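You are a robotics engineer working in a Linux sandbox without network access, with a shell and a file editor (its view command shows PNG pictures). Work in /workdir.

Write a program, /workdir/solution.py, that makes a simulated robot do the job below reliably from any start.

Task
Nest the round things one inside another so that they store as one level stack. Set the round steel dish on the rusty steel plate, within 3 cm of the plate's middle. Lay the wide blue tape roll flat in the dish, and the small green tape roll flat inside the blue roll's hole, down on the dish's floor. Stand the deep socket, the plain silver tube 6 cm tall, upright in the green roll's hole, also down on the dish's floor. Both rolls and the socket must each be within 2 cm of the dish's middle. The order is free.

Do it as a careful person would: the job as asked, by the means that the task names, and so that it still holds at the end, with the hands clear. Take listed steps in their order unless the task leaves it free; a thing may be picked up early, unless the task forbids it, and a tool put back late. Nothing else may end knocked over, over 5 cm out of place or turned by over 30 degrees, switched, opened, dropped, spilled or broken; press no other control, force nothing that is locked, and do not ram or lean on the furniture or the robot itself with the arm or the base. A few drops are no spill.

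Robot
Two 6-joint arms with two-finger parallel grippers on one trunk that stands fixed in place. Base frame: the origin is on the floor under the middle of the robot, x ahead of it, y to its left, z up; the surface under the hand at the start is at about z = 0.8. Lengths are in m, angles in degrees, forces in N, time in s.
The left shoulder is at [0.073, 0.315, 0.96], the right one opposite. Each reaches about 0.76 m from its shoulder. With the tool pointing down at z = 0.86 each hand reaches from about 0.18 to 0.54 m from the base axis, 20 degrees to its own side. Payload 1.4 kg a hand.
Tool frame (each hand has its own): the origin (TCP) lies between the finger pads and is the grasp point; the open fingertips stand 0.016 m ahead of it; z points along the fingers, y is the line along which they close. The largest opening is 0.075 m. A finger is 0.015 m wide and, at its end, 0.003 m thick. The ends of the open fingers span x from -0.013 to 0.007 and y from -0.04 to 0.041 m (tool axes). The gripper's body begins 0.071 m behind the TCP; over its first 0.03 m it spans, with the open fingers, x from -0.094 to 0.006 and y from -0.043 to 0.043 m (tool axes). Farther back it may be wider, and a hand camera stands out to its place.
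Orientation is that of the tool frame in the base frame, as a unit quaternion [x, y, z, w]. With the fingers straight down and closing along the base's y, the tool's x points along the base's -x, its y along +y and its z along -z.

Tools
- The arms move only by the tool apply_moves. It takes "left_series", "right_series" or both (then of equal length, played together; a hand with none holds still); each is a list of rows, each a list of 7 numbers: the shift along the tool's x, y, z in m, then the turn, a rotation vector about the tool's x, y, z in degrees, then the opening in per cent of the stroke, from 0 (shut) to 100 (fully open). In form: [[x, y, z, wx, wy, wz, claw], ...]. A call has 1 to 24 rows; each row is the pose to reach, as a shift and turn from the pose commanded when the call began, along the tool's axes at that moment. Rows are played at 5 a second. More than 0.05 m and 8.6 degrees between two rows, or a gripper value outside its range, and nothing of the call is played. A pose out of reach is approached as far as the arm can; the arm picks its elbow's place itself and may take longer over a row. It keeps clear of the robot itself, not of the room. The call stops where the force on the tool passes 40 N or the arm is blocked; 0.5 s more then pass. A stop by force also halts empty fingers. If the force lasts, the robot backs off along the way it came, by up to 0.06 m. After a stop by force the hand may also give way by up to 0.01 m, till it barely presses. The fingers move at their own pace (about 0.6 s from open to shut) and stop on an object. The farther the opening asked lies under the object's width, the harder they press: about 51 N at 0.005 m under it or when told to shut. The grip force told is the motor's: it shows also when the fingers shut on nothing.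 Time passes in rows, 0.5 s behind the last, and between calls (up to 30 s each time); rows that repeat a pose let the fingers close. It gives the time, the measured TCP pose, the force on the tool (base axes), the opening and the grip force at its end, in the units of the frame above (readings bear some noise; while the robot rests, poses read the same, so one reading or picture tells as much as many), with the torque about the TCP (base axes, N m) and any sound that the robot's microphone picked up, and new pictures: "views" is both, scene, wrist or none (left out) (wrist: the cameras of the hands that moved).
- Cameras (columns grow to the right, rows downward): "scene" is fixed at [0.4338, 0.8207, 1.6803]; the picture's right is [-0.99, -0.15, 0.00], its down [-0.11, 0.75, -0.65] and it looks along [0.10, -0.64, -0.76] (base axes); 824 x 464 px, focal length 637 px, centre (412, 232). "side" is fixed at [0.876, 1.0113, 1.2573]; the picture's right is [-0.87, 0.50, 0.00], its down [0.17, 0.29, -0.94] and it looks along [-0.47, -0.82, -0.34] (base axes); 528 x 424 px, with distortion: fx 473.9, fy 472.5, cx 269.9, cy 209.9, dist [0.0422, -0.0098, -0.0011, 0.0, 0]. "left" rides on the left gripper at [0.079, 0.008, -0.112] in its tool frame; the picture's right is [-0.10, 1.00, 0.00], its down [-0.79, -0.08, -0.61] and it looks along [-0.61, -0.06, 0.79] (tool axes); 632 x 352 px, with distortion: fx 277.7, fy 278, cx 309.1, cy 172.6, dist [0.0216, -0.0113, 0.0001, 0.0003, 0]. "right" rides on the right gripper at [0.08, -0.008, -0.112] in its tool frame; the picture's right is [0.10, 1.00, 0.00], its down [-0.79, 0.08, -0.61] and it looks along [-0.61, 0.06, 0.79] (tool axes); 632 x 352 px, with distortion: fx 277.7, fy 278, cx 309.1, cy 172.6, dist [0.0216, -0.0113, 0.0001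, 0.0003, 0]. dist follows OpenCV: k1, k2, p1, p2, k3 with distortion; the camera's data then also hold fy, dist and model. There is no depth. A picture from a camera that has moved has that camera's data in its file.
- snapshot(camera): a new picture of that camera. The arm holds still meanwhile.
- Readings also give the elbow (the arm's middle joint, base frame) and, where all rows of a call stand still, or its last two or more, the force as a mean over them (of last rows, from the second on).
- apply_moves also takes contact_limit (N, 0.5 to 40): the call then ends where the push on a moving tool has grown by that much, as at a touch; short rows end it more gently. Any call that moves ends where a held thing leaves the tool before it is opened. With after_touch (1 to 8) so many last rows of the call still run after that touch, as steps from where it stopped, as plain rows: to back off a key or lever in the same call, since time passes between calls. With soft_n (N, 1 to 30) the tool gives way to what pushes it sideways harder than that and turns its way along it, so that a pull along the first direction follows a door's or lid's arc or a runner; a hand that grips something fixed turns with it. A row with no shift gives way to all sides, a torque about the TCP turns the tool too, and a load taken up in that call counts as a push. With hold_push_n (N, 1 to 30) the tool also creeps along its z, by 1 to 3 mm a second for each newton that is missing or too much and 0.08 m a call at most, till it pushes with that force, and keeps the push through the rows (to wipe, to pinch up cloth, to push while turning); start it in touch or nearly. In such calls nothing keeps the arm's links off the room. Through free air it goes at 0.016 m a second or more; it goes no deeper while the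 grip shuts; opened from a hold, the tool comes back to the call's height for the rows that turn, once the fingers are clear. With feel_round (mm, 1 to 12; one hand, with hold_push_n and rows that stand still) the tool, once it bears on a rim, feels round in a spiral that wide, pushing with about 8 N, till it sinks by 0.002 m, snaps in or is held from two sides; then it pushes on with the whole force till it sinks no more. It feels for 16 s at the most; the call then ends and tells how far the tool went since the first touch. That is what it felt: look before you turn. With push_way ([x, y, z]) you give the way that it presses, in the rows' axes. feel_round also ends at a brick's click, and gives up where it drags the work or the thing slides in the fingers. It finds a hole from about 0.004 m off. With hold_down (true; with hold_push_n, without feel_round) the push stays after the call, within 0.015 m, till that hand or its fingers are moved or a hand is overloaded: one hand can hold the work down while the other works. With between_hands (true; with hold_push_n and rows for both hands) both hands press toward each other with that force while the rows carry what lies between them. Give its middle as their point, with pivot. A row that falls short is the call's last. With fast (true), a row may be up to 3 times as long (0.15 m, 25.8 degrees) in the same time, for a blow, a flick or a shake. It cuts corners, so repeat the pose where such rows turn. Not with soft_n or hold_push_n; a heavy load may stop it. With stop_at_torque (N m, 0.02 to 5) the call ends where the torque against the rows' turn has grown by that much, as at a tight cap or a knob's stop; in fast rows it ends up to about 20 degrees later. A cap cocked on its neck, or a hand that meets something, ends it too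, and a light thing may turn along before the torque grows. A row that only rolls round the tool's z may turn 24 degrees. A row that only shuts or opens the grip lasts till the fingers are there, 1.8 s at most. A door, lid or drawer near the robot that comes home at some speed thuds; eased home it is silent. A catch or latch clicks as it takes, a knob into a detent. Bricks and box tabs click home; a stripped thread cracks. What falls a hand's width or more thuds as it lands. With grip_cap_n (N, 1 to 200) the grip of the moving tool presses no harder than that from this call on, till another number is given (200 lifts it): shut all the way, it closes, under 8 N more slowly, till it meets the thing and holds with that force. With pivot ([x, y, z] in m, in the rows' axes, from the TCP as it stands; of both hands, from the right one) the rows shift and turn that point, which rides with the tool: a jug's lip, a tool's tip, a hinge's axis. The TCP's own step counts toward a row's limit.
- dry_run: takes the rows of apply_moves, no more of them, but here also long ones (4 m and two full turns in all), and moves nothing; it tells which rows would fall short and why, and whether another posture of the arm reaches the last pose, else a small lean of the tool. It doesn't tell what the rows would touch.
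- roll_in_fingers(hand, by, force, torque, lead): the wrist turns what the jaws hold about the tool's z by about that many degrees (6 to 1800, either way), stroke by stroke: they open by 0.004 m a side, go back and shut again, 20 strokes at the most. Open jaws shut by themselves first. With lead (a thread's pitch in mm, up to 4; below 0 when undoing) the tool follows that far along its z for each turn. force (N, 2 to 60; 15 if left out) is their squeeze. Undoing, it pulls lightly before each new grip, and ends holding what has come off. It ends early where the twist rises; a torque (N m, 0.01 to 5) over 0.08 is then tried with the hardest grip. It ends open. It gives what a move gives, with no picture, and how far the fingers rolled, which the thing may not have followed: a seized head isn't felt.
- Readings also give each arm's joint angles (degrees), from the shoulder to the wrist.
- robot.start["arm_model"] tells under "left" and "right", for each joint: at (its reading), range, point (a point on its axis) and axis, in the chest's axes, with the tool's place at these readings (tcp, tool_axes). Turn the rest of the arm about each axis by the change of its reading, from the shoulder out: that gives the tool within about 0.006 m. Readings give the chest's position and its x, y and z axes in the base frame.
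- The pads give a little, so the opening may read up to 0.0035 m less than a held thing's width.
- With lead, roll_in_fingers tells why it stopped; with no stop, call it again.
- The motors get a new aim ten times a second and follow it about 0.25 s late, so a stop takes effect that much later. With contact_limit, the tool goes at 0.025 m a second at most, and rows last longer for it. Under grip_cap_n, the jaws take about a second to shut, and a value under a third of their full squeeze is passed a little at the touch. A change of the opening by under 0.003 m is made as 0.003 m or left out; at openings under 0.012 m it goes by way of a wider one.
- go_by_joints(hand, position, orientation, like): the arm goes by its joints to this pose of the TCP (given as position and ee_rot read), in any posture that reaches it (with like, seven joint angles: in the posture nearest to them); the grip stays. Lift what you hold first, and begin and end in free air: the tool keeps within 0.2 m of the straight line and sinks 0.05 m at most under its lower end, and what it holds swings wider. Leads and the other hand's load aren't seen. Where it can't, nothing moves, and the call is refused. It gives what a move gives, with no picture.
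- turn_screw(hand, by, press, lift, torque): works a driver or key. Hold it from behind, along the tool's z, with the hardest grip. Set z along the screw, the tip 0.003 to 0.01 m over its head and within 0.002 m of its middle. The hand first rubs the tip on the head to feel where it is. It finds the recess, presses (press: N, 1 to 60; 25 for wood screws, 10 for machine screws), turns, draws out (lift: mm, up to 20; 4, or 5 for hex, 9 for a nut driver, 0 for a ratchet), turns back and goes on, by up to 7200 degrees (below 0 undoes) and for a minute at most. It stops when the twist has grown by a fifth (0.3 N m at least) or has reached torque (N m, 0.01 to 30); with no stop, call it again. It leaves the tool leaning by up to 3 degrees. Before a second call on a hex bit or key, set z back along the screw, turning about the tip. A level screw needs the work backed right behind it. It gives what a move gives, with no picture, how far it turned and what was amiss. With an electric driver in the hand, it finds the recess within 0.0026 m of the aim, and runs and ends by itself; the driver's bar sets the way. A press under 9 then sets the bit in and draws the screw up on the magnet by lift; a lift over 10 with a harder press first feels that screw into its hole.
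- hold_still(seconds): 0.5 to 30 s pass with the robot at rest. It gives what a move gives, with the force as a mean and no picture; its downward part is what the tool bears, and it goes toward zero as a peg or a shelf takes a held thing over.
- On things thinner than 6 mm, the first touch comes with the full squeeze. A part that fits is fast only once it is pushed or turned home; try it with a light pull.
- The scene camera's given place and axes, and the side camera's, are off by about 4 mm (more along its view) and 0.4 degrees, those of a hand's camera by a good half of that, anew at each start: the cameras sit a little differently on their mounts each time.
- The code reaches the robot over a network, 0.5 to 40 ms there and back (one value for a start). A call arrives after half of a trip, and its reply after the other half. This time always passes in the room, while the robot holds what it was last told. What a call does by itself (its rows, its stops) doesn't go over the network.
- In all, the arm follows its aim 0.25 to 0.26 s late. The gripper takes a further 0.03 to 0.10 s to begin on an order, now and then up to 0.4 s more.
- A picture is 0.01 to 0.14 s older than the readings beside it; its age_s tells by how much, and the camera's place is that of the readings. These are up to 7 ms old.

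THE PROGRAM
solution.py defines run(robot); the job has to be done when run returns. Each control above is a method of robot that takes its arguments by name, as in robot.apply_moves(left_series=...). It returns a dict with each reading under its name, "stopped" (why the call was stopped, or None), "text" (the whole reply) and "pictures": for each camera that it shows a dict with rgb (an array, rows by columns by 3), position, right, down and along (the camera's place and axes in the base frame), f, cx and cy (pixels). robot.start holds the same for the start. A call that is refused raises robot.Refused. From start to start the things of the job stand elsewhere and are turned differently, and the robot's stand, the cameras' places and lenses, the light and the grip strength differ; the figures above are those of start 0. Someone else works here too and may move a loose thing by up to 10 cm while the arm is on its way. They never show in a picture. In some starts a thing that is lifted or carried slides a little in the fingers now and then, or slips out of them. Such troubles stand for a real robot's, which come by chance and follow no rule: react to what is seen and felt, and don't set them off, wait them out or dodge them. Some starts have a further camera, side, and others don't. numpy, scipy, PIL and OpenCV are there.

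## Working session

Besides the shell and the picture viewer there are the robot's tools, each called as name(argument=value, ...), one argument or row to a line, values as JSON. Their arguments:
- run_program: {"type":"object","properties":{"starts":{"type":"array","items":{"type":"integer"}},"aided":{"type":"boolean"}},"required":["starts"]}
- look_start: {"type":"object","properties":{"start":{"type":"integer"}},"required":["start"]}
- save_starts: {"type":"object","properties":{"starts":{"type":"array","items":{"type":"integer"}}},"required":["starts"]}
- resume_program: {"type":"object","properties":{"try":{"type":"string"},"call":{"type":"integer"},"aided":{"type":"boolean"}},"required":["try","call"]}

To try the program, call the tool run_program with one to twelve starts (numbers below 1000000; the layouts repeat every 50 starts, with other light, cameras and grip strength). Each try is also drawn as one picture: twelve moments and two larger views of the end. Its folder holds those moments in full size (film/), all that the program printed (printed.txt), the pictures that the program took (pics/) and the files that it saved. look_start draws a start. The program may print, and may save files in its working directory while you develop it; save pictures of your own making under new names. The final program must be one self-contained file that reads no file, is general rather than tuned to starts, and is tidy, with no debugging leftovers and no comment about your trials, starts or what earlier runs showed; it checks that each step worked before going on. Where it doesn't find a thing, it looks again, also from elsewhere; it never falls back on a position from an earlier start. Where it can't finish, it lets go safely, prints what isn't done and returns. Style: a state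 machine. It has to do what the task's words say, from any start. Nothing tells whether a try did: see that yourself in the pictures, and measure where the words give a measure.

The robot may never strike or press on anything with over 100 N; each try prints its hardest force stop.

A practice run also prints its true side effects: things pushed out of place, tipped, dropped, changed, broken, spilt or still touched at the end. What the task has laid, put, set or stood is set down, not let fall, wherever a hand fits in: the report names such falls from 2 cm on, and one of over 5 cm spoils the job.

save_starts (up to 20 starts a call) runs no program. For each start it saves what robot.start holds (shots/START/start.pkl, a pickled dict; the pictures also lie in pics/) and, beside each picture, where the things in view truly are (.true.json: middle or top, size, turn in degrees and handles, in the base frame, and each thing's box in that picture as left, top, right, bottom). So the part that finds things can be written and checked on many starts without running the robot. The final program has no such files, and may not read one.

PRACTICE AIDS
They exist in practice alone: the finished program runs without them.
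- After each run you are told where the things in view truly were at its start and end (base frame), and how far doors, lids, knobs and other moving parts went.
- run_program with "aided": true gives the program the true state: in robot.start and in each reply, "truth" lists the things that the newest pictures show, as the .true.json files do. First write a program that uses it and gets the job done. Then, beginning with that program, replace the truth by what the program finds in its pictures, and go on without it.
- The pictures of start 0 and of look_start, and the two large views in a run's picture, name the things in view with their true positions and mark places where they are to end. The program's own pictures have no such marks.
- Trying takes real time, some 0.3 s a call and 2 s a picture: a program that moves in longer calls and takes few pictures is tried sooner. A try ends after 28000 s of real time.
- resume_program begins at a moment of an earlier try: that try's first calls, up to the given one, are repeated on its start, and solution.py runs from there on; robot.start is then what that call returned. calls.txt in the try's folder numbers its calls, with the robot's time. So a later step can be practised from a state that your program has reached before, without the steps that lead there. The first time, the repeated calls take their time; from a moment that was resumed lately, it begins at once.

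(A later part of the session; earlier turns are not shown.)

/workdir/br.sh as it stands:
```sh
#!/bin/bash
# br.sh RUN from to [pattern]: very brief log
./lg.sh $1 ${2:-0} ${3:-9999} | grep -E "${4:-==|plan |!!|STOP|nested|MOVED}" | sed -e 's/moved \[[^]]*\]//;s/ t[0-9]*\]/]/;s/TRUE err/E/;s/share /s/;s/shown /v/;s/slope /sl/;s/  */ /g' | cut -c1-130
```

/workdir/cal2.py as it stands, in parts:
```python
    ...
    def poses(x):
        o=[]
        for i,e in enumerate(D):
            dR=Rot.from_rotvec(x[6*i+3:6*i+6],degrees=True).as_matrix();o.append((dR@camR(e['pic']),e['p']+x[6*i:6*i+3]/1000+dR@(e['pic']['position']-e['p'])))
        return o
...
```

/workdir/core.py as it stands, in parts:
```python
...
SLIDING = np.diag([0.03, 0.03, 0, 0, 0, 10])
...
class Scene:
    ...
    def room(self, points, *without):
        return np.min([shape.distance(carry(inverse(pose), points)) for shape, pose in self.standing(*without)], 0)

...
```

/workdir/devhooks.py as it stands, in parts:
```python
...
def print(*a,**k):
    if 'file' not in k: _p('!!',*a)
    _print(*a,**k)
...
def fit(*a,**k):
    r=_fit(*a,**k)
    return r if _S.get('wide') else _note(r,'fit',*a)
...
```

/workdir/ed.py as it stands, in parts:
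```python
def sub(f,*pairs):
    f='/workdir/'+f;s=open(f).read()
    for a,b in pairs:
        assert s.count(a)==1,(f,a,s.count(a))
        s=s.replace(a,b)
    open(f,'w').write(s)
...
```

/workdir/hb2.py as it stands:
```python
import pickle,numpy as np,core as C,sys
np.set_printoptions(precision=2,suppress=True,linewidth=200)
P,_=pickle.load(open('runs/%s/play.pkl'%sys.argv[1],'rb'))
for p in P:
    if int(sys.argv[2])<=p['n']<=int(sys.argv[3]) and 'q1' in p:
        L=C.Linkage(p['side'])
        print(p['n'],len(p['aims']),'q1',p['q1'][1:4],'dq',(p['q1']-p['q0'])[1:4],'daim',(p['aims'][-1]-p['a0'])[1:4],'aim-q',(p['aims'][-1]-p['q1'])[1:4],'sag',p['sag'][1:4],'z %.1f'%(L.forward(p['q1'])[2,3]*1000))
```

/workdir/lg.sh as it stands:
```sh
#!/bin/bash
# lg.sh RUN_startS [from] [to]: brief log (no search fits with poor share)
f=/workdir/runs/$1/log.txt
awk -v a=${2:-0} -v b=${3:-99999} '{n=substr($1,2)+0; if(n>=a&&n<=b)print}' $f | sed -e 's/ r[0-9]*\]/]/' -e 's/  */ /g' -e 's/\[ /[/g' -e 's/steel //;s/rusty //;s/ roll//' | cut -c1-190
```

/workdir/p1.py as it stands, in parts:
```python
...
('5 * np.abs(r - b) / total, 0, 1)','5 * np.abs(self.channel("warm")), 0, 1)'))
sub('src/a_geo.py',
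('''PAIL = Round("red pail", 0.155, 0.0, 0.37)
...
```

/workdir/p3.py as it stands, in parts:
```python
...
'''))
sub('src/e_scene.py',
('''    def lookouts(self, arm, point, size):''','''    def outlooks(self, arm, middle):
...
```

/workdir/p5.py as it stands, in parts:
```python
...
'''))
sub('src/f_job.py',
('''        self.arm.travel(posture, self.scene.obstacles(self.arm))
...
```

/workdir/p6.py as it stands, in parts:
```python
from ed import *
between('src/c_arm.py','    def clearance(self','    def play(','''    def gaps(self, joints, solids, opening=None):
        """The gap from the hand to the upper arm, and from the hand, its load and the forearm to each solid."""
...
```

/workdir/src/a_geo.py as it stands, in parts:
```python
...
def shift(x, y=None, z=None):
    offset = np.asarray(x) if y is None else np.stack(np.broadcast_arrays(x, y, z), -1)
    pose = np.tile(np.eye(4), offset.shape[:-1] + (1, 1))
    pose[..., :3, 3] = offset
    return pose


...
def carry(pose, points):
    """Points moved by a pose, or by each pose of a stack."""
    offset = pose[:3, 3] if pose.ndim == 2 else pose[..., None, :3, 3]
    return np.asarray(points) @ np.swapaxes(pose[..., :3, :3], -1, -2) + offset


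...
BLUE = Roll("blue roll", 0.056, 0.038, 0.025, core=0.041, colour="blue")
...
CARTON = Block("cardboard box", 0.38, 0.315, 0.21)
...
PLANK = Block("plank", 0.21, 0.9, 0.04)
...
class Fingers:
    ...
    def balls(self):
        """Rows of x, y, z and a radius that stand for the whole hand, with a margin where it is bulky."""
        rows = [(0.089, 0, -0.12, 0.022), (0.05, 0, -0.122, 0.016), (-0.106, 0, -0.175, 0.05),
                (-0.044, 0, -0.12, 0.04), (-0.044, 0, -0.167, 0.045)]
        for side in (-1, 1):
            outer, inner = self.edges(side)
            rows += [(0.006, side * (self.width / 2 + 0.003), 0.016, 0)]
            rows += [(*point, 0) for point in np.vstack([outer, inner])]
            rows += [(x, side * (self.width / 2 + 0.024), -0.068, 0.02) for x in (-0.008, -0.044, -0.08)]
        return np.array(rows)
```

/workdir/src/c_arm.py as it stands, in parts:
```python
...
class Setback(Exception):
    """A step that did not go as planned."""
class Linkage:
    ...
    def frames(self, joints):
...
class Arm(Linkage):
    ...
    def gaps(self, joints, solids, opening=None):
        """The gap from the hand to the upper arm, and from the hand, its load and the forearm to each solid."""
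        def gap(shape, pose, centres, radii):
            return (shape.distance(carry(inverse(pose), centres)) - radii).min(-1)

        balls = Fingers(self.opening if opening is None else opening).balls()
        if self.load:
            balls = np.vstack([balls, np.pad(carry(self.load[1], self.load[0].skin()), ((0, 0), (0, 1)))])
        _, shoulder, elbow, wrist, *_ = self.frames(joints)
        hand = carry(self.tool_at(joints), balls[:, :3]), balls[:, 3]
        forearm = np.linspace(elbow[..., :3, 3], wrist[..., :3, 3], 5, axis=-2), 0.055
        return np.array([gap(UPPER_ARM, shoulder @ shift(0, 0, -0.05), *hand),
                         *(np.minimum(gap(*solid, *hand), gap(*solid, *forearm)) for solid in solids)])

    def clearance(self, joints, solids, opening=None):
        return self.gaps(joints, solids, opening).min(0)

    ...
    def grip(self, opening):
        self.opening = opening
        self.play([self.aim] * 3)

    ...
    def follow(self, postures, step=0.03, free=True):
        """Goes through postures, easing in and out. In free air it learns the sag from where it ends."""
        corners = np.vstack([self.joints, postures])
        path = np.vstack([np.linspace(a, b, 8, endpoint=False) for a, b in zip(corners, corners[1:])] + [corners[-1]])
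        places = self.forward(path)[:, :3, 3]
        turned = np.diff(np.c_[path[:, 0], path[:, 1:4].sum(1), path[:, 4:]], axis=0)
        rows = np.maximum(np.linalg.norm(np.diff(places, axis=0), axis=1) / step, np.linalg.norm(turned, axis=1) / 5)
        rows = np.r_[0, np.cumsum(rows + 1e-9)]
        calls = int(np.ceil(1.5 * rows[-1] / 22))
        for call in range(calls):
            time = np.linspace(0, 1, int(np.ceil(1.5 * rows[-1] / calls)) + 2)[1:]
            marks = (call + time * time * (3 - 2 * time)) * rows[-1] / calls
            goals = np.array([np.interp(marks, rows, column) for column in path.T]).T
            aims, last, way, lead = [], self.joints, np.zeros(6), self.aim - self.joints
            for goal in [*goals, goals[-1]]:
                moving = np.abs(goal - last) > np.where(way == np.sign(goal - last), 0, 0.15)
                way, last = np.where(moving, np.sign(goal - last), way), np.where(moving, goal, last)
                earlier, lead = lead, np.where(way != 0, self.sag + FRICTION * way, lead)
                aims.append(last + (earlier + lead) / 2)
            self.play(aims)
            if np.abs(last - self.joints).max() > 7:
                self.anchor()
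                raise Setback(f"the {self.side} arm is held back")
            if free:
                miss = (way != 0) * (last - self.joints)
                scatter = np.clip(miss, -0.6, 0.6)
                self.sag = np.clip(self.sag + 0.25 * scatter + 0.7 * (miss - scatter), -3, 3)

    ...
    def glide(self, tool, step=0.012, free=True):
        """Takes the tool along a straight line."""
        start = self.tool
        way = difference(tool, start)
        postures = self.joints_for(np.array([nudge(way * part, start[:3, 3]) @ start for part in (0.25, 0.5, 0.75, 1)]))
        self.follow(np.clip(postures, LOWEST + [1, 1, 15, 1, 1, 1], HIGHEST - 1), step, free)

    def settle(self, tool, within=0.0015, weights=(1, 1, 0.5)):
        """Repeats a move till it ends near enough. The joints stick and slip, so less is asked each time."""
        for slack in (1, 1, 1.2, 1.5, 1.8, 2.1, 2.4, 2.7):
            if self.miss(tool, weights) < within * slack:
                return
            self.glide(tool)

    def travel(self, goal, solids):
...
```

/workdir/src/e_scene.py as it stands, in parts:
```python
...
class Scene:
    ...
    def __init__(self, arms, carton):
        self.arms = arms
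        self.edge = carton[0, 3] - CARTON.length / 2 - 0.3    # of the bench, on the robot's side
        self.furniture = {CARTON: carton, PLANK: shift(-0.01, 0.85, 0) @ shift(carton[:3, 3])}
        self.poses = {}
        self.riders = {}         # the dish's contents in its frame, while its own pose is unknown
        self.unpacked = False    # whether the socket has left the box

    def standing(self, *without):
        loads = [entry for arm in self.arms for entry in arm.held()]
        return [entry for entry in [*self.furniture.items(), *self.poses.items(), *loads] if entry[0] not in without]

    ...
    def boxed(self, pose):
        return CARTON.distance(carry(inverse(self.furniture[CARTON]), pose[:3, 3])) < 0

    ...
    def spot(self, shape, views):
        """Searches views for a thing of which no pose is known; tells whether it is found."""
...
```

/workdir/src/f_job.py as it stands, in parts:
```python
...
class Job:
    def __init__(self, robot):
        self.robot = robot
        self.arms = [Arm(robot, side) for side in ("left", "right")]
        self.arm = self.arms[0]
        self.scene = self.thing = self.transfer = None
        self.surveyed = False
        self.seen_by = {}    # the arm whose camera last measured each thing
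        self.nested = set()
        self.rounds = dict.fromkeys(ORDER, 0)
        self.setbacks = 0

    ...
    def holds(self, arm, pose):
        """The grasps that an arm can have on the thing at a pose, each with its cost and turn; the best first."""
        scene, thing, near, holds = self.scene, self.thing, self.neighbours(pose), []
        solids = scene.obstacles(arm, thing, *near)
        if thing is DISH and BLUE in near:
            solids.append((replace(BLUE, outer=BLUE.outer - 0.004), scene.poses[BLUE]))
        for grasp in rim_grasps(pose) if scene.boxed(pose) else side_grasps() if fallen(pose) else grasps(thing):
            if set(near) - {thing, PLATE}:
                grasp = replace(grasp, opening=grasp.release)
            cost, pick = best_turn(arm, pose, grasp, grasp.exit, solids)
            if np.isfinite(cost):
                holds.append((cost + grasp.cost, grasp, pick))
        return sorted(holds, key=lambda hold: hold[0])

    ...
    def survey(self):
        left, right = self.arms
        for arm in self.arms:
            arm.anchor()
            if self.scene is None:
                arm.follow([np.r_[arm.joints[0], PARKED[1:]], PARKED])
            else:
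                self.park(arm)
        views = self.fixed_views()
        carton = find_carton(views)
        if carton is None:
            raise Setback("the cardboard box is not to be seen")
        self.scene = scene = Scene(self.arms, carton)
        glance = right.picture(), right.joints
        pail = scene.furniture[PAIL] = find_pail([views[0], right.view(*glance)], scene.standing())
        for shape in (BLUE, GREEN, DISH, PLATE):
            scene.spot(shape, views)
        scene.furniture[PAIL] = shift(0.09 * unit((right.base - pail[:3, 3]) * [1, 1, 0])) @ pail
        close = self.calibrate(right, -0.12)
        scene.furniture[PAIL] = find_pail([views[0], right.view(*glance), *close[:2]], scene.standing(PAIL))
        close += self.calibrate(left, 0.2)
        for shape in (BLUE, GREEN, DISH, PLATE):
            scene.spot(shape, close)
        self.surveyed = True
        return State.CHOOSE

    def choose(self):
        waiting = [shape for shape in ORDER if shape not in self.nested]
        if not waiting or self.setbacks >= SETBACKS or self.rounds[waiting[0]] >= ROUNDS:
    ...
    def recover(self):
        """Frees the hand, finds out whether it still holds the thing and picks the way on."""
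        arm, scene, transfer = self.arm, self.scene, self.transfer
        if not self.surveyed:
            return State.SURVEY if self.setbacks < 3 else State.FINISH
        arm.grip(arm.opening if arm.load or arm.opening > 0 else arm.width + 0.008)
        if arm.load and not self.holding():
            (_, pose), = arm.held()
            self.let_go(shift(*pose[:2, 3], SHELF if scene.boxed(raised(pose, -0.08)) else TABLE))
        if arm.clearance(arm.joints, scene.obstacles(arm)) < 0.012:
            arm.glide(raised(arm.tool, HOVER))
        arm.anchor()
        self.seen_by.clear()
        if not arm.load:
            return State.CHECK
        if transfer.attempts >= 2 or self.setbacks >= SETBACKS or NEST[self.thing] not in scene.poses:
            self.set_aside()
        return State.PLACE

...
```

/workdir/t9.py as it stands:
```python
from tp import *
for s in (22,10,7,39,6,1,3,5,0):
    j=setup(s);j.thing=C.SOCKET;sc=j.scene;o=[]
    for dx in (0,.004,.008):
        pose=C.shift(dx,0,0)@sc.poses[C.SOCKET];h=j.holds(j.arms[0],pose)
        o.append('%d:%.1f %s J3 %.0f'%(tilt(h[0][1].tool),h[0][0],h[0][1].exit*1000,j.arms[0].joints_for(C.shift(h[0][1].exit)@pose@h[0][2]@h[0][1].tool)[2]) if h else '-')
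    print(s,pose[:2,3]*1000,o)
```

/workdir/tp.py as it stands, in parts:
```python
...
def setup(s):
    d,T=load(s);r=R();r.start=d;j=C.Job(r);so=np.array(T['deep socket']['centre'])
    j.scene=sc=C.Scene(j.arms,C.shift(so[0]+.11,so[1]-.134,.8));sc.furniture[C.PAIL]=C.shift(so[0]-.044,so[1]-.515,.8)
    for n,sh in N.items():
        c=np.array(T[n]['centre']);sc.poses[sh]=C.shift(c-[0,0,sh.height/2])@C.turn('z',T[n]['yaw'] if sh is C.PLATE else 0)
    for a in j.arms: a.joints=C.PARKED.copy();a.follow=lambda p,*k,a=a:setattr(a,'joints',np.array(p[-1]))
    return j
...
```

View /workdir/v/a.png

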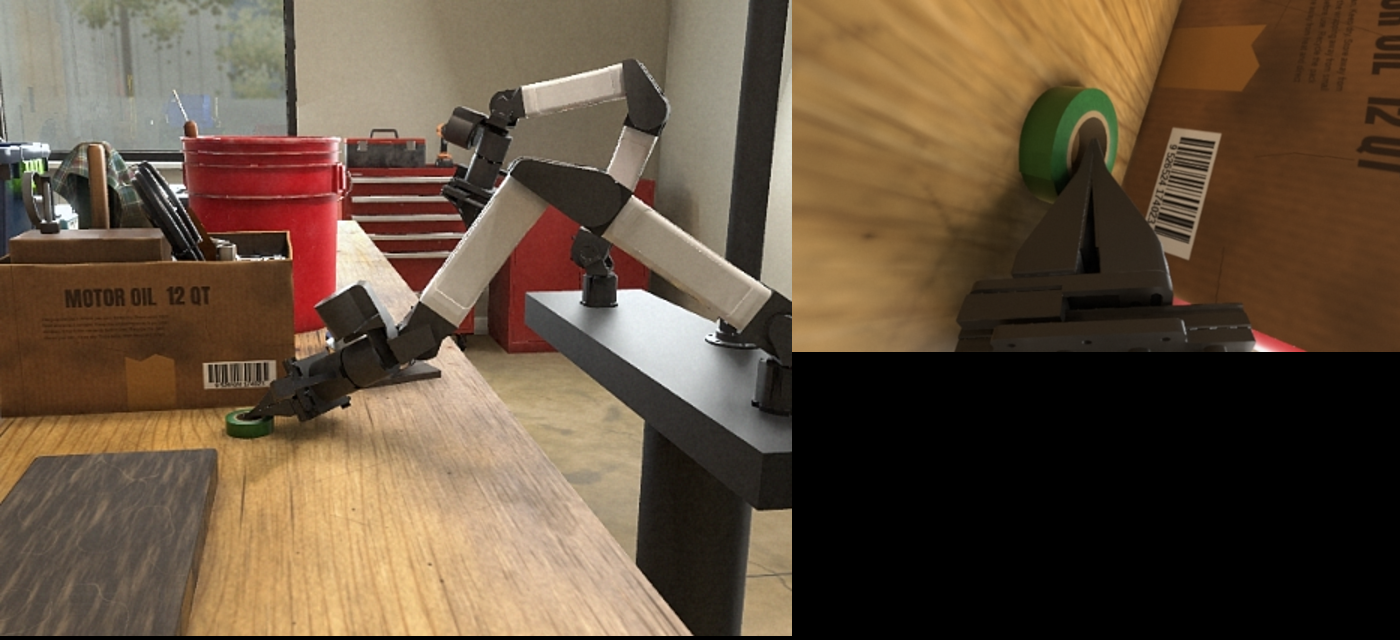

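```bash
cd /workdir; cp -r src src_ctx7; cat > e1.py <<'E'
from ed import *
sub('src/a_geo.py',
("""        rows = [(0.089, 0, -0.12, 0.022), (0.05, 0, -0.122, 0.016), (-0.106, 0, -0.175, 0.05),
                (-0.044, 0, -0.12, 0.04), (-0.044, 0, -0.167, 0.045)]
""","""        rows = [(0.089, 0, -0.12, 0.022), (0.05, 0, -0.122, 0.016), (-0.044, 0, -0.12, 0.04), (-0.044, 0, -0.167, 0.045)]
        rows += [(-0.085, y, z, 0.03) for y in (-0.035, 0, 0.035) for z in (-0.09, -0.115)]
"""))
sub('src/c_arm.py',
("""        _, shoulder, elbow, wrist, *_ = self.frames(joints)
""","""        _, shoulder, elbow, wrist, yoke, _ = self.frames(joints)
"""),
("""        forearm = np.linspace(elbow[..., :3, 3], wrist[..., :3, 3], 5, axis=-2), 0.055
""","""        motor = carry(yoke, [[-0.062, 0, -0.008]])
        forearm = np.concatenate([np.linspace(elbow[..., :3, 3], wrist[..., :3, 3], 5, axis=-2), motor], -2), 0.055
"""),
("""        rows = np.maximum(np.linalg.norm(np.diff(places, axis=0), axis=1) / step, np.linalg.norm(turned, axis=1) / 5)
        rows = np.r_[0, np.cumsum(rows + 1e-9)]
""","""        strides = np.maximum(np.linalg.norm(np.diff(places, axis=0), axis=1), np.abs(np.diff(path[:, 2])) / 300)
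        rows = np.r_[0, np.cumsum(np.maximum(strides / step, np.linalg.norm(turned, axis=1) / 5) + 1e-9)]
"""),
("""        for slack in (1, 1, 1.2, 1.5, 1.8, 2.1, 2.4, 2.7):
            if self.miss(tool, weights) < within * slack:
                return
            self.glide(tool)
""","""        miss = np.inf
        for slack in (1, 1, 1.2, 1.5, 1.8, 2.1, 2.4, 2.7):
            before, miss = miss, self.miss(tool, weights)
            if miss < within * slack:
                return
            if miss > max(0.012, 0.85 * before):
                raise Setback(f"the {self.side} hand is blocked")
            self.glide(tool)
"""))
sub('src/e_scene.py',
("""        self.edge = carton[0, 3] - CARTON.length / 2 - 0.3    # of the bench, on the robot's side
        self.furniture = {CARTON: carton, PLANK: shift(-0.01, 0.85, 0) @ shift(carton[:3, 3])}
        self.poses = {}
        self.riders = {}         # the dish's contents in its frame, while its own pose is unknown
        self.unpacked = False    # whether the socket has left the box
""","""        self.furniture, self.poses = {}, {}
        self.riders = {}         # the dish's contents in its frame, while its own pose is unknown
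        self.unpacked = False    # whether the socket has left the box
        self.furnish(carton)

    def furnish(self, carton):
        self.furniture.update({CARTON: carton, PLANK: shift(-0.005, 0.85, 0) @ shift(carton[:3, 3])})

    @property
    def edge(self):
        \"\"\"The x of the bench's edge on the robot's side.\"\"\"
        return self.furniture[CARTON][0, 3] - CARTON.length / 2 - 0.293
"""))
sub('src/f_job.py',
("""            scene.spot(shape, close)
        self.surveyed = True
""","""            scene.spot(shape, close)
        found = fit(CARTON, carton, close, scene.standing(CARTON), SLIDING, (20, 16, 12, 8, 5, 3))
        if found.share > 0.64:
            scene.furnish(found.pose)
        self.surveyed = True
"""),
("""        self.surveyed = False
""","""        self.surveyed = False
        self.wary = False    # whether the last setback came close to the box
"""),
("""            solids.append((replace(BLUE, outer=BLUE.outer - 0.004), scene.poses[BLUE]))
""","""            solids.append((replace(BLUE, outer=BLUE.outer - 0.004), scene.poses[BLUE]))
        if not scene.boxed(pose):
            berth = 0.05 if self.wary else 0.01
            solids.append((replace(CARTON, length=CARTON.length + berth, width=CARTON.width + berth), scene.furniture[CARTON]))
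"""),
("""        arm.grip(arm.opening if arm.load or arm.opening > 0 else arm.width + 0.008)
""","""        self.wary = arm.clearance(arm.joints, [(CARTON, scene.furniture[CARTON])]) < 0.015 and not arm.load
        arm.grip(arm.opening if arm.load or arm.opening > 0 else arm.width + 0.008)
"""))
E
python3 tp.py > tp_old.txt; python3 t9.py > t9_old.txt; python3 e1.py; sed -i 's/C.shift(so\[0\]+.11,so\[1\]-.134,.8)/C.shift(so[0]+.099,so[1]-.1325,.8)/' tp.py; ./build.sh devhooks.py; python3 tp.py > tp_new.txt; diff <(sed 's/:[0-9]*//g;s/ [0-9]*s$//' tp_old.txt) <(sed 's/:[0-9]*//g;s/ [0-9]*s$//' tp_new.txt) | grep '^[<>]' | sort -k2,2n -s; cat t9_old.txt; python3 t9.py
```

```text
< 1 L19 | L30 | R15 | L74>10,29 L20 |
> 1 L19 | L30 | R15 | L74>10,34 L20 |
< 3 L19 | L35 | R20 | L70>10,39 L15 |
> 3 L19 | L40 | R20 | L70>10,39 L15 |
< 6 L19 | drag14/46 L25 | R10 | L62>30,29 L20 |
> 6 L19 | drag10/50 L35 | R10 | L62>30,29 L20 |
< 12 L19 | drag6/42 L30 | R10 | L62>30,24 L15 |
> 12 L19 | drag10/46 L25 | R10 | L62>30,24 L15 |
< 18 L22 | drag6/34 L25 | R20 | L70>10,34 L30 |
> 18 L22 | drag10/34 L25 | R20 | L70>10,34 L30 |
< 23 L19 | drag6/46 L35 | R25 | L62>30,29 L20 |
> 23 L19 | drag10/46 L25 | R25 | L62>30,29 L20 |
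< 24 L22 | drag10/46 L35 | R10 | L86>5,-30 R15 |
> 24 L22 | drag10/46 L35 | R10 | L86>5,-25 R15 |
< 25 L19 | L20 | L15 | L62>30,24 L20 |
> 25 L19 | L25 | L15 | L62>30,24 L25 |
< 28 L19 | L30 | R15 | L66>30,19 L25 |
> 28 L19 | drag5/26 L15 | R20 | L66>30,19 L25 |
< 30 L19 | L30 | R10 | L66>30,19 L25 |
> 30 L19 | drag10/26 L20 | R10 | L66>30,19 L25 |
< 32 L22 | drag5/42 L35 | R10 | L66>30,19 L25 |
> 32 L19 | drag5/42 L35 | R10 | L66>30,19 L25 |
< 34 L22 | drag10/42 L30 | R15 | L66>30,19 L25 |
> 34 L22 | drag6/42 L35 | R15 | L66>30,19 L25 |
< 35 L19 | L30 | R10 | L62>30,24 L15 |
> 35 L19 | L40 | R15 | L62>30,24 L15 |
22 [626.  65.] ['66:2.5 [ 2.  0. 56.] J3 68', '66:2.5 [ 2.  0. 56.] J3 66', '66:2.6 [ 2.  0. 56.] J3 65']
10 [626. 115.] ['66:2.5 [ 2.  0. 56.] J3 74', '66:2.5 [ 2.  0. 56.] J3 73', '66:2.5 [ 2.  0. 56.] J3 72']
7 [676.  65.] ['70:2.9 [ 2.  0. 56.] J3 55', '70:2.9 [ 2.  0. 56.] J3 53', '70:3.0 [ 2.  0. 56.] J3 51']
39 [676. 115.] ['66:2.7 [ 2.  0. 56.] J3 54', '66:2.8 [ 2.  0. 56.] J3 52', '66:2.8 [ 2.  0. 56.] J3 49']
6 [676. 165.] ['66:2.6 [ 2.  0. 56.] J3 60', '66:2.6 [ 2.  0. 56.] J3 58', '66:2.7 [ 2.  0. 56.] J3 56']
1 [726.  65.] ['78:4.2 [ 2.  0. 56.] J3 47', '78:4.3 [ 2.  0. 56.] J3 44', '78:4.4 [ 2.  0. 56.] J3 41']
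3 [726. 115.] ['74:3.5 [ 2.  0. 56.] J3 46', '74:3.6 [ 2.  0. 56.] J3 44', '74:3.8 [ 2.  0. 56.] J3 41']
5 [726.  15.] ['82:5.2 [ 2.  0. 56.] J3 43', '82:5.4 [ 2.  0. 56.] J3 40', '82:5.6 [ 2.  0. 56.] J3 37']
0 [776.  65.] ['86:8.1 [ 0.  0. 48.] J3 31', '86:12.2 [-12.   0.  48.] J3 39', '86:12.5 [-12.   0.  48.] J3 35']
22 [626.  65.] ['66:2.5 [ 2.  0. 56.] J3 68', '66:2.5 [ 2.  0. 56.] J3 66', '66:2.6 [ 2.  0. 56.] J3 65']
10 [626. 115.] ['66:2.5 [ 2.  0. 56.] J3 74', '66:2.5 [ 2.  0. 56.] J3 73', '66:2.5 [ 2.  0. 56.] J3 72']
7 [676.  65.] ['70:2.9 [ 2.  0. 56.] J3 55', '70:2.9 [ 2.  0. 56.] J3 53', '70:3.0 [ 2.  0. 56.] J3 51']
39 [676. 115.] ['66:2.7 [ 2.  0. 56.] J3 54', '66:2.8 [ 2.  0. 56.] J3 52', '66:2.8 [ 2.  0. 56.] J3 49']
6 [676. 165.] ['66:2.6 [ 2.  0. 56.] J3 60', '66:2.6 [ 2.  0. 56.] J3 58', '66:2.7 [ 2.  0. 56.] J3 56']
1 [726.  65.] ['78:4.2 [ 2.  0. 56.] J3 47', '78:4.3 [ 2.  0. 56.] J3 44', '78:4.4 [ 2.  0. 56.] J3 41']
3 [726. 115.] ['74:3.5 [ 2.  0. 56.] J3 46', '74:3.6 [ 2.  0. 56.] J3 44', '74:3.8 [ 2.  0. 56.] J3 41']
5 [726.  15.] ['82:5.2 [ 2.  0. 56.] J3 43', '82:5.4 [ 2.  0. 56.] J3 40', '82:5.6 [ 2.  0. 56.] J3 37']
0 [776.  65.] ['86:8.2 [ 0.  0. 48.] J3 31', '86:12.2 [-12.   0.  48.] J3 39', '86:12.5 [-12.   0.  48.] J3 35']
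```

```bash
cd /workdir; grep -c . tp_new.txt; grep "FAIL\|NOLOOK" tp_new.txt; grep -c drag tp_new.txt; ./lg.sh 023_start25 44 112 | grep -v "share 0.[0-5]" | cut -c1-150 | head -90
```

```text
40
27
[44 t102] fit plate [44] at [449.5 30.8 801.9] slope 0.5 share 0.93 shown 0.96 moved [0.2 0.1 1.9] TRUE err [4.5 -0.2 1.9] 0
[45 t106] travel left [329.9 333.8 960.4] tilt 10 dq [-0.1 -0.2 0. 0. 0. 0.3]
[46 t106] fit dish [46] at [386.2 339.4 801.5] slope 0.4 share 0.99 shown 0.96 moved [-1. -1.4 1.5] TRUE err [0.3 1.3 1.5] 0
[46 t106] plan left cost 2.4 tilt 19 spot None q [13.8 11.1 127.3 28.8 102.8 -11.9]
[46 t106] == GRASP dish
[47 t109] travel left [346.6 265.4 879.4] tilt 18 dq [-0.1 0.4 -0. -0. -0.3 -0.1]
[48 t109] fit dish [48] at [386.7 336.8 800.9] slope 0.4 share 0.97 shown 0.63 moved [0.5 -2.6 0.9] TRUE err [0.8 -1.3 0.9] 0
[49 t110] settled [349.6 267.6 861.9] err [-0.6 -0.9 0.1 -0. 0.2 0. ]
[50 t112] settled [352.4 273.6 839. ] err [-0.6 -0.4 0.2 0.2 -0. 0.2]
[51 t113] grip 0.0 width 0.004
[54 t118] settled [352.4 273.6 884. ] err [-3.3 -3. -3.2 -1.1 0.9 -0.4]
[55 t118] wide dish [55] at [383. 329.6 837.3] slope 4.0 share 1.00 shown 0.56 moved [-0.1 -3.3 2.3] TRUE err [1. -1.3 2.2] 4
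[55 t118] == PLACE dish
[55 t118] !! place: the dish cannot be set down as it is held
[55 t118] == RECOVER dish
[56 t119] grip 0.0 width 0.004
[57 t119] hand dish [57] at [383.2 329.6 837.4] slope 4.1 share 1.00 shown 0.56 moved [0.1 0.1 0. ] TRUE err [1.1 -0.2 2.3] 4
[58 t120] == PLACE dish
[58 t120] !! place: the dish cannot be set down as it is held
[58 t120] == RECOVER dish
[59 t121] grip 0.0 width 0.004
[60 t121] hand dish [60] at [379.7 324.4 833.1] slope 5.8 share 0.98 shown 0.55 moved [0. -0.2 0.3] TRUE err [0. -0.9 2. ] 6
[61 t122] == PLACE dish
[62 t124] travel left [298.7 234.2 877.5] tilt 18 dq [-0.3 0.4 0.5 -0. -2.7 -0. ]
[64 t126] settled [304.4 238.1 883.3] err [-2.6 -0.3 -1.2 -0.4 0.5 0.2]
[65 t126] hand dish [65] at [335.2 298.7 843.1] slope 0.8 share 0.95 shown 0.55 moved [-0.7 -0.9 -0. ] TRUE err [0.5 -1.2 3.1] 1
[67 t129] settled [304.9 239. 868.3] err [-1.4 -0.3 -0.7 -0. 0.2 -0. ]
[68 t129] hand dish [68] at [337.1 299.6 829.4] slope 0.3 share 0.95 shown 0.55 moved [-0.4 0. 0.2] TRUE err [-0.7 -2.4 2.4] 0
[70 t132] settled [305.1 239.1 843.1] err [-1.1 0.5 -0.9 0. 0.2 0.2]
[72 t134] hand dish [72] at [339. 300.2 802.6] slope 0.6 share 1.00 shown 0.55 moved [-0. 0.3 1.1] TRUE err [-1.1 -1. 1.6] 1
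[74 t137] grip 0.016 width 0.016
[75 t140] settled [299.6 225.7 880.5] err [0.1 -0.1 -0.1 -0.2 0.2 -0.2]
[75 t140] == CHECK dish
[75 t140] nested []
[75 t140] == CHOOSE dish
[75 t140] == PLAN dish
[76 t143] travel left [391.7 51.3 936.3] tilt 10 dq [0.2 -0. 0. 0.1 0.3 -0.1]
[77 t143] fit plate [77] at [447.6 28.4 801.9] slope 0.4 share 0.77 shown 0.95 moved [-1.8 -2.3 1.9] TRUE err [2.7 -2.5 1.9] 0
[78 t147] travel left [282.2 299.6 963. ] tilt 10 dq [-0.1 -0.3 -0. -0.2 -0.1 0.3]
[79 t147] fit dish [79] at [340.4 302.3 801.1] slope 0.4 share 0.99 shown 0.97 moved [1.4 2.1 1.1] TRUE err [0.2 0.3 1.1] 0
[79 t147] plan left cost 2.5 tilt 19 spot None q [24.1 7.3 131.9 31.3 106. 3.7]
[79 t147] == GRASP dish
[80 t150] travel left [306.3 225. 877.5] tilt 19 dq [-0.1 0.3 0.3 -0.3 -0.3 -0.1]
[81 t150] fit dish [81] at [340.7 299.4 801.2] slope 0.4 share 1.00 shown 0.63 moved [0.3 -2.9 1.2] TRUE err [0.8 -2.6 1.2] 0
[82 t151] settled [310. 227.2 862.3] err [-0.9 -0.2 -1.3 0.3 0.3 0.2]
[83 t153] settled [312.3 233.5 839.5] err [-0.7 0.5 0.2 0.2 0.2 -0. ]
[84 t154] grip 0.0 width 0.0025
[86 t158] settled [312.3 233.5 884.5] err [-1.1 -3.7 -1.6 -1.3 0.6 -0.1]
[87 t158] wide dish [87] at [342.2 289. 838.3] slope 4.6 share 0.98 shown 0.56 moved [2.9 -5.8 1.6] TRUE err [0.9 -2.4 2.2] 5
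[87 t158] == PLACE dish
[88 t162] travel left [371.6 20.5 888.3] tilt 19 dq [-0.1 0.9 0.4 1. -1.1 0.4]
[90 t164] settled [378.4 17.1 898. ] err [-2.2 -0.1 -1.7 -0.1 0.6 -0.1]
[91 t164] hand dish [91] at [443.8 30.6 852.8] slope 2.8 share 0.89 shown 0.59 moved [-1.3 2.3 -3.7] TRUE err [-1.4 -3. 5.8] 2
[94 t168] settled [378.4 16.5 885. ] err [-0.4 1. -0.2 0.1 0.3 0.2]
[95 t168] hand dish [95] at [447.1 29.7 842.9] slope 0.4 share 0.90 shown 0.58 moved [0.1 -0.1 -0.5] TRUE err [-0.8 -2.4 5.9] 1
[96 t170] == SEEK dish
[97 t175] travel left [400.4 87.7 956.8] tilt 23 dq [-0. -0.4 0.1 -1.7 -0.2 0.1]
[98 t175] fit plate [98] at [446.8 31.6 801.6] slope 0.2 share 0.99 shown 0.77 moved [-0.8 3.2 1.6] TRUE err [1.8 0.6 1.6] 0
[98 t175] == PLACE dish
[99 t179] travel left [373.7 26.3 897.3] tilt 22 dq [-0.1 0.1 0.4 1.2 0.3 0.1]
[100 t181] settled [377.5 19.7 900.4] err [-1.2 2. -2.2 0.6 0.3 -0. ]
[101 t181] hand dish [101] at [444.3 35.8 851.8] slope 2.3 share 0.87 shown 0.57 moved [-1.1 1.7 -4.3] TRUE err [-2.9 -2.6 6.7] 1
[102 t182] settled [377.1 18.9 887.7] err [-2.3 1.5 -2.1 0.4 0.9 0.2]
[103 t182] hand dish [103] at [441.4 33.8 833.3] slope 5.0 share 0.80 shown 0.55 moved [-2.4 0.2 -7.2] TRUE err [-3.8 -2.3 8.2] 3
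[105 t186] settled [375.9 18.4 864.9] err [-0.3 -1.9 2.1 -0.5 -0.1 -0.1]
[107 t187] hand dish [107] at [447.6 30.6 820.3] slope 1.7 share 0.79 shown 0.57 moved [0.8 0.7 1.3] TRUE err [-4.1 -1.5 6.3] 3
[107 t187] wide dish [107] at [449.3 33.1 816.5] slope 5.5 share 0.89 shown 0.57 moved [2.6 3.1 3.5] TRUE err [-3.5 1.8 2.4] 3
[109 t190] grip 0.016 width 0.016
[110 t192] settled [358.4 11.3 901.2] err [-0. -0. -0.9 -0. 0.2 -0.2]
[110 t192] == CHECK dish
[110 t192] nested []
[110 t192] == CHOOSE dish
[110 t192] == PLAN dish
[111 t194] travel left [396.8 67.6 972.3] tilt 20 dq [-0.1 -0.1 0.7 -0.6 0.1 0.1]
[112 t194] fit dish [112] at [454.9 31.9 813.5] slope 0.9 share 0.97 shown 0.87 moved [5.5 -1.2 1.5] TRUE err [2.9 0.2 1.5] 0
[112 t194] plan left cost 2.5 tilt 19 spot None q [47.1 31.9 94.1 36.9 98.1 -27.3]
[112 t194] == CHOOSE dish
[112 t194] == PLAN green
```

```bash
cd /workdir; cat tp3.py; cat > pl.py <<'E'
from tp import *
o=[]
for s in range(40):
    j=setup(s);sc=j.scene;p=sc.poses[C.PLATE][:3,3]+[0,0,.03]
    o.append((round(1000*float(sc.room(p,*C.ORDER,C.PLATE))),s))
print(sorted(o)[:12])
E
python3 pl.py; grep -ah "MOVED rusty\|MOVED plate" runs/0*/log.txt | sed 's/^\[[^]]*\]//' | sort | uniq | head -30
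```

```text
"""offline: fallen socket on the way from its stopover to the stack"""
from tp import *
rng=np.random.default_rng(int(sys.argv[1]))
for s in rng.permutation(40)[:int(sys.argv[2])]:
    j=setup(s);sc=j.scene
    for th in C.ORDER[:3]: sc.put(th,sc.seat(th))
    j.thing=C.SOCKET;st=j.staged(sc.poses[C.SOCKET]).spot[:3,3];d=sc.poses[C.DISH][:3,3]
    sc.forget(C.SOCKET);sc.unpacked=True
    print(s,'edge %.0f stop'%(sc.edge*100),st[:2]*100,'dish',d[:2]*100,end=': ')
    for k in range(4):
      for _ in range(100):
        p=st+(d-st)*rng.uniform(0,.7)+rng.normal(size=3)*.035;p[2]=.8125;h=rng.uniform(-180,180)
        if sc.room(p-[0,0,.005],C.SOCKET)>.03 and p[0]>sc.edge+.02: break
      pose=C.shift(p)@C.turn('z',h)@C.TOPPLE;sc.put(C.SOCKET,pose);t0=time.time()
      t=j.staged(pose);o='';rl=not t;t=t or j.relaid(pose)
      if t:
        T=pose@t.pick@t.grasp.tool;g=t.grasp.tool
        o='RL'*rl+'%s%d/%d c%.0f'%(t.arm.side[0],np.degrees(np.arctan2(g[0,2],-g[2,2])),tilt(T),t.cost)
      print(o or 'NONE(x%.2f y%.2f h%d r%.2f holds %d)'%(p[0],p[1],h,sc.room(p,C.SOCKET),sum(len(list(j.holds(a,pose))) for a in j.arms)),end=' | ',flush=True)
    print('%.0fs'%(time.time()-t0))
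[(82, 25), (103, 21), (106, 34), (109, 0), (109, 38), (111, 17), (116, 18), (126, 5), (128, 13), (134, 39), (142, 37), (143, 30)]
 MOVED rusty plate [317.  83. 806.] [359.  27. 806.] yaw -128.0 -123.0 tilt 0
 MOVED rusty plate [486.  14. 806.] [567.  21. 806.] yaw 44.0 42.0 tilt 0
```

```bash
cd /workdir; ./br.sh 023_start72 150 400 "==|!!|STOP|plan |MOVED|grip" | cut -c1-120; python3 hb2.py 023_start72 238 250
```

```text
[150] grip 0.0 width 0.0224
[151] STOP stopped in row 7 (left hand): the held thing left the tool; the commanded pose is now the measured one
[151] !! grasp: the left arm stopped: stopped in row 7 (left hand): the held thing left the tool; the commanded pose is 
[151] == RECOVER socket
[152] grip 0.0 width 0.0
[153] grip 0.044 width 0.0438
[154] == CHECK socket
[157] == CHOOSE socket
[157] == PLAN socket
[160] plan left cost 5.5 tilt 62 spot [526.5 250. ] q [24.8 25.2 81.3 4.9 90.8 -1.4]
[160] == GRASP socket
[166] grip 0.0 width 0.0224
[169] == PLACE socket
[181] grip 0.044 width 0.0442
[182] == CHECK socket
[185] == CHOOSE socket
[185] == PLAN socket
[187] plan left cost 1.6 tilt 15 spot None q [7.1 37.4 82.7 38.4 91.3 1.1]
[187] == GRASP socket
[192] grip 0.0 width 0.0227
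[193] STOP stopped in row 8 (left hand): the held thing left the tool; the commanded pose is now the measured one
[193] !! grasp: the left arm stopped: stopped in row 8 (left hand): the held thing left the tool; the commanded pose is 
[193] == RECOVER socket
[194] grip 0.0 width 0.0
[195] grip 0.04 width 0.04
[196] == CHECK socket
[198] == CHOOSE socket
[198] == PLAN socket
[204] plan left cost 8.0 tilt 110 spot [422.7 371.2] q [0.5 36.2 98.3 35.5 71.3 100. ]
[204] == GRASP socket
[211] grip 0.0 width 0.0231
[213] == PLACE socket
[225] grip 0.04 width 0.0399
[226] == CHECK socket
[228] == CHOOSE socket
[228] == PLAN socket
[232] plan left cost 8.7 tilt 40 spot [376.5 400. ] q [10. 3.6 152. -16.2 129.7 41.4]
[232] == GRASP socket
[234] == CHOOSE socket
[234] == PLAN socket
[236] plan left cost 7.3 tilt 58 spot [501.5 250. ] q [-20.1 52.8 76.2 73.2 74. 18.1]
[236] == GRASP socket
[242] grip 0.0 width 0.0239
[247] == PLACE socket
[262] grip 0.04 width 0.04
[263] == CHECK socket
[265] == CHOOSE socket
[265] == PLAN socket
[269] plan left cost 6.5 tilt 105 spot [371.5 400. ] q [7.3 42.7 80. 36.6 87.7 -13.5]
[269] == GRASP socket
[274] grip 0.0 width 0.0
[274] !! grasp: the fingers closed to 0.0 m, not on the socket
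[274] == RECOVER socket
[275] grip 0.008 width 0.008
[277] == CHECK socket
[278] MOVED socket [506. 251. 830.] [496. 212. 812.] yaw -176.0 168.0 tilt 90
[279] == CHOOSE socket
[279] == PLAN socket
[285] plan left cost 6.8 tilt 58 spot [501.5 250. ] q [-5.2 51.6 76.6 57.9 61.1 65.4]
[285] == GRASP socket
[292] grip 0.0 width 0.0228
[294] == PLACE socket
[307] grip 0.04 width 0.0396
[308] == CHECK socket
[310] == CHOOSE socket
[310] == PLAN socket
[312] plan left cost 1.6 tilt 15 spot None q [7.2 32. 91.4 35.1 91.4 0.8]
[312] == GRASP socket
[317] grip 0.0 width 0.0225
[320] == PLACE socket
[330] grip 0.04 width 0.0396
[331] == CHECK socket
[333] == CHOOSE socket
[333] == FINISH socket
[335] !! All four things are nested on the plate.
238 6 q1 [52.88 70.33 79.44] dq [ 5.15 -3.58 -0.72] daim [ 4.14 -2.63 -1.75] aim-q [ 0.17  0.34 -0.72] sag [ 0.09 -0.02 -0.05] z 838.3
239 5 q1 [54.66 73.03 75.05] dq [ 1.78  2.7  -4.39] daim [ 2.37  2.38 -3.88] aim-q [ 0.75  0.02 -0.21] sag [-0.06  0.27 -0.15] z 813.8
240 3 q1 [55.  72.1 75.2] dq [ 0.33 -0.93  0.15] daim [ 0.   -1.13  0.55] aim-q [ 0.42 -0.18  0.19] sag [-0.03  0.05 -0.1 ] z 813.9
241 3 q1 [55.02 72.13 75.22] dq [0.03 0.03 0.02] daim [0. 0. 0.] aim-q [ 0.39 -0.21  0.17] sag [-0.03  0.1  -0.09] z 813.8
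242 8 q1 [51.56 69.07 80.91] dq [-3.47 -3.06  5.69] daim [-5.1  -3.43  7.35] aim-q [-1.24 -0.59  1.82] sag [-0.03  0.1  -0.09] z 851.5
243 4 q1 [50.95 68.88 80.92] dq [-0.61 -0.19  0.02] daim [-0.34  0.    0.9 ] aim-q [-0.97 -0.4   2.71] sag [-0.16  0.04  0.8 ] z 855.2
244 3 q1 [50.86 68.13 80.96] dq [-0.09 -0.75  0.04] daim [0.   0.   0.89] aim-q [-0.88  0.35  3.55] sag [-0.19  0.04  1.69] z 857.5
245 4 q1 [50.77 68.99 81.01] dq [-0.09  0.86  0.05] daim [0.   0.98 0.86] aim-q [-0.79  0.48  4.36] sag [-0.19  0.04  2.55] z 856.2
247 20 q1 [  7.32 123.31  22.65] dq [-43.45  54.32 -58.36] daim [-43.79  54.28 -63.33] aim-q [-1.13  0.44 -0.6 ] sag [-0.19  0.04  3.  ] z 875.2
248 20 q1 [  4.43 140.68 -27.47] dq [ -2.89  17.37 -50.11] daim [ -1.71  16.24 -49.79] aim-q [ 0.05 -0.69 -0.28] sag [-0.26  0.03  0.92] z 906.3
249 4 q1 [  3.85 140.33 -26.79] dq [-0.58 -0.35  0.68] daim [-1.45 -0.07 -0.39] aim-q [-0.82 -0.41 -1.35] sag [-0.35 -0.04  0.53] z 910.4
250 3 q1 [  3.97 140.25 -27.58] dq [ 0.12 -0.08 -0.79] daim [ 1.41  0.   -0.87] aim-q [ 0.47 -0.33 -1.43] sag [-0.3  -0.02 -0.34] z 912.8
```

```bash
cd /workdir; ./lg.sh 023_start72 254 279 | grep -v "fit dish\|seat\|fit plate" | cut -c1-160; cat sp.py; cat fv.py | head -50
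```

```text
[255 t482] settled [490.4 251.4 871. ] err [-0.1 -0. -1.3 0.1 0.4 -0.3]
[256 t482] hand socket [256] at [501. 249.6 828.9] slope 0.3 share 0.99 shown 0.38 moved [-0.1 -0.3 0.3] TRUE err [0.1 0.7 -0.1] 179
[258 t486] settled [490.6 251.6 845.8] err [-0.2 -0.8 0.7 0.1 -0. -0. ]
[260 t487] hand socket [260] at [504.8 250.3 798.7] slope 1.1 share 0.82 shown 0.38 moved [-0.1 0. -0.2] TRUE err [-1.8 -0.8 -1.3] 179
[262 t490] grip 0.04 width 0.04
[263 t493] settled [493.4 252. 885. ] err [-0.7 -0.1 -0.5 0. -0.1 -0.1]
[263 t493] == CHECK socket
[264 t498] travel left [303.8 94. 934.9] tilt 0 dq [0. 0. 0.1 -0.1 0.1 0.2]
[265 t498] nested ['dish', 'green', 'blue roll']
[265 t498] == CHOOSE socket
[265 t498] == PLAN socket
[266 t502] travel left [483.2 255.6 924.8] tilt 10 dq [-0. 0. 0.2 -0.4 0.1 -0.1]
[267 t502] fit socket [267] at [505.4 251.1 800.1] slope 0.5 share 0.52 shown 0.95 moved [0.6 0.8 0.1] TRUE err [-0.8 0.2 0.1] 179
[267 t502] fit socket [267] at [505.5 251.1 800. ] slope 0.4 share 0.52 shown 0.94 moved [0.3 0.5 0. ] TRUE err [-0.7 0.2 0. ] 179
[268 t505] travel left [514.2 253.7 879.7] tilt 10 dq [0.1 0.3 -0.8 0.2 -0.1 -0.2]
[269 t505] plan left cost 6.5 tilt 105 spot [371.5 400. ] q [7.3 42.7 80. 36.6 87.7 -13.5]
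[269 t505] == GRASP socket
[270 t515] travel left [536.8 245.3 865.5] tilt 15 dq [0. 0.2 -0.2 0.3 0. 0.1]
[272 t517] settled [534.6 232.3 846.2] err [-0.4 1. 1.5 0.1 0.2 0.2]
[273 t519] settled [534.6 232.3 821.5] err [-1.1 -0.3 -0. 0.1 0.2 -0. ]
[274 t520] grip 0.0 width 0.0
[274 t520] !! grasp: the fingers closed to 0.0 m, not on the socket
[274 t520] == RECOVER socket
[275 t521] grip 0.008 width 0.008
[277 t524] == CHECK socket
[278 t528] MOVED socket [506. 251. 830.] [496. 212. 812.] yaw -176.0 168.0 tilt 90
[278 t528] travel left [303.7 94.1 934.5] tilt 0 dq [-0.1 -0.1 0.2 -0.1 -0.2 -0.1]
[279 t528] nested ['dish', 'green', 'blue roll']
[279 t528] == CHOOSE socket
[279 t528] == PLAN socket
from fv import *
F,P=loadfits('runs/'+sys.argv[1]);ids=[int(x) for x in sys.argv[2].split(',')]
print(sorted(P))
mont([cv2.resize(np.ascontiguousarray((255*(P[i][...,::-1]/255.)**.8).astype(np.uint8)),None,fx=1.4,fy=1.4,interpolation=cv2.INTER_CUBIC) for i in ids],'v/a.png',2,1,ids)
"""fv.py run id,id,... : draw logged fits on their pictures"""
from dev import *
import core as C,sys
SH={s.name:s for s in vars(C).values() if isinstance(s,(C.Round,C.Block))}
def loadfits(run):
    F,P=pickle.load(open(run+'/fits.pkl','rb'));return F,{k[0]:cv2.imdecode(v,1) for k,v in P.items()}
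def mkview(v,P):
    V=C.View(dict(v['cam'],rgb=P[v['id']]));V.pose=v['pose'];V.free=np.unpackbits(v['free'])[:V.free.size].reshape(V.free.shape).astype(np.float32);return V
def draw(im,V,sh,pose,col,sc,sol=()):
    for e in sh.outline(C.carry(C.inverse(pose),V.eye)):
        if not len(e.points): continue
        p=C.carry(pose,e.points);k=V.sees(p,sol)&V.sees(p,[(sh,pose)],-.001)
        for u in V.project(p[k]): cv2.circle(im,tuple((((u+.5)*sc-.5)*16).astype(int)),14,col,-1,cv2.LINE_AA,4)
def base(V,sc): return cv2.resize(np.ascontiguousarray((255*(V.picture['rgb'][...,::-1]/255.)**.8).astype(np.uint8)),None,fx=sc,fy=sc,interpolation=cv2.INTER_CUBIC)
if __name__=='__main__':
    run=glob.glob(f'runs/{sys.argv[1]}*')[0] if not os.path.isdir('runs/'+sys.argv[1]) else 'runs/'+sys.argv[1]
    F,P=loadfits(run);ids=[int(x) for x in sys.argv[2].split(',')];sc=float(sys.argv[3]) if len(sys.argv)>3 else 1.25;ims=[]
    for i in ids:
        im=None
        for f in F:
            for v in f['views']:
                if v['id']!=i: continue
                V=mkview(v,P);im=base(V,sc) if im is None else im
                draw(im,V,SH[f['name']],f['pose'],(0,255,0) if f['share']>.7 else (0,0,255),sc,[(SH[n],p) for n,p in f['solids']])
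        ims.append(im if im is not None else np.zeros((9,9,3),np.uint8))
    mont(ims,'v/a.png',2,1,ids)
```

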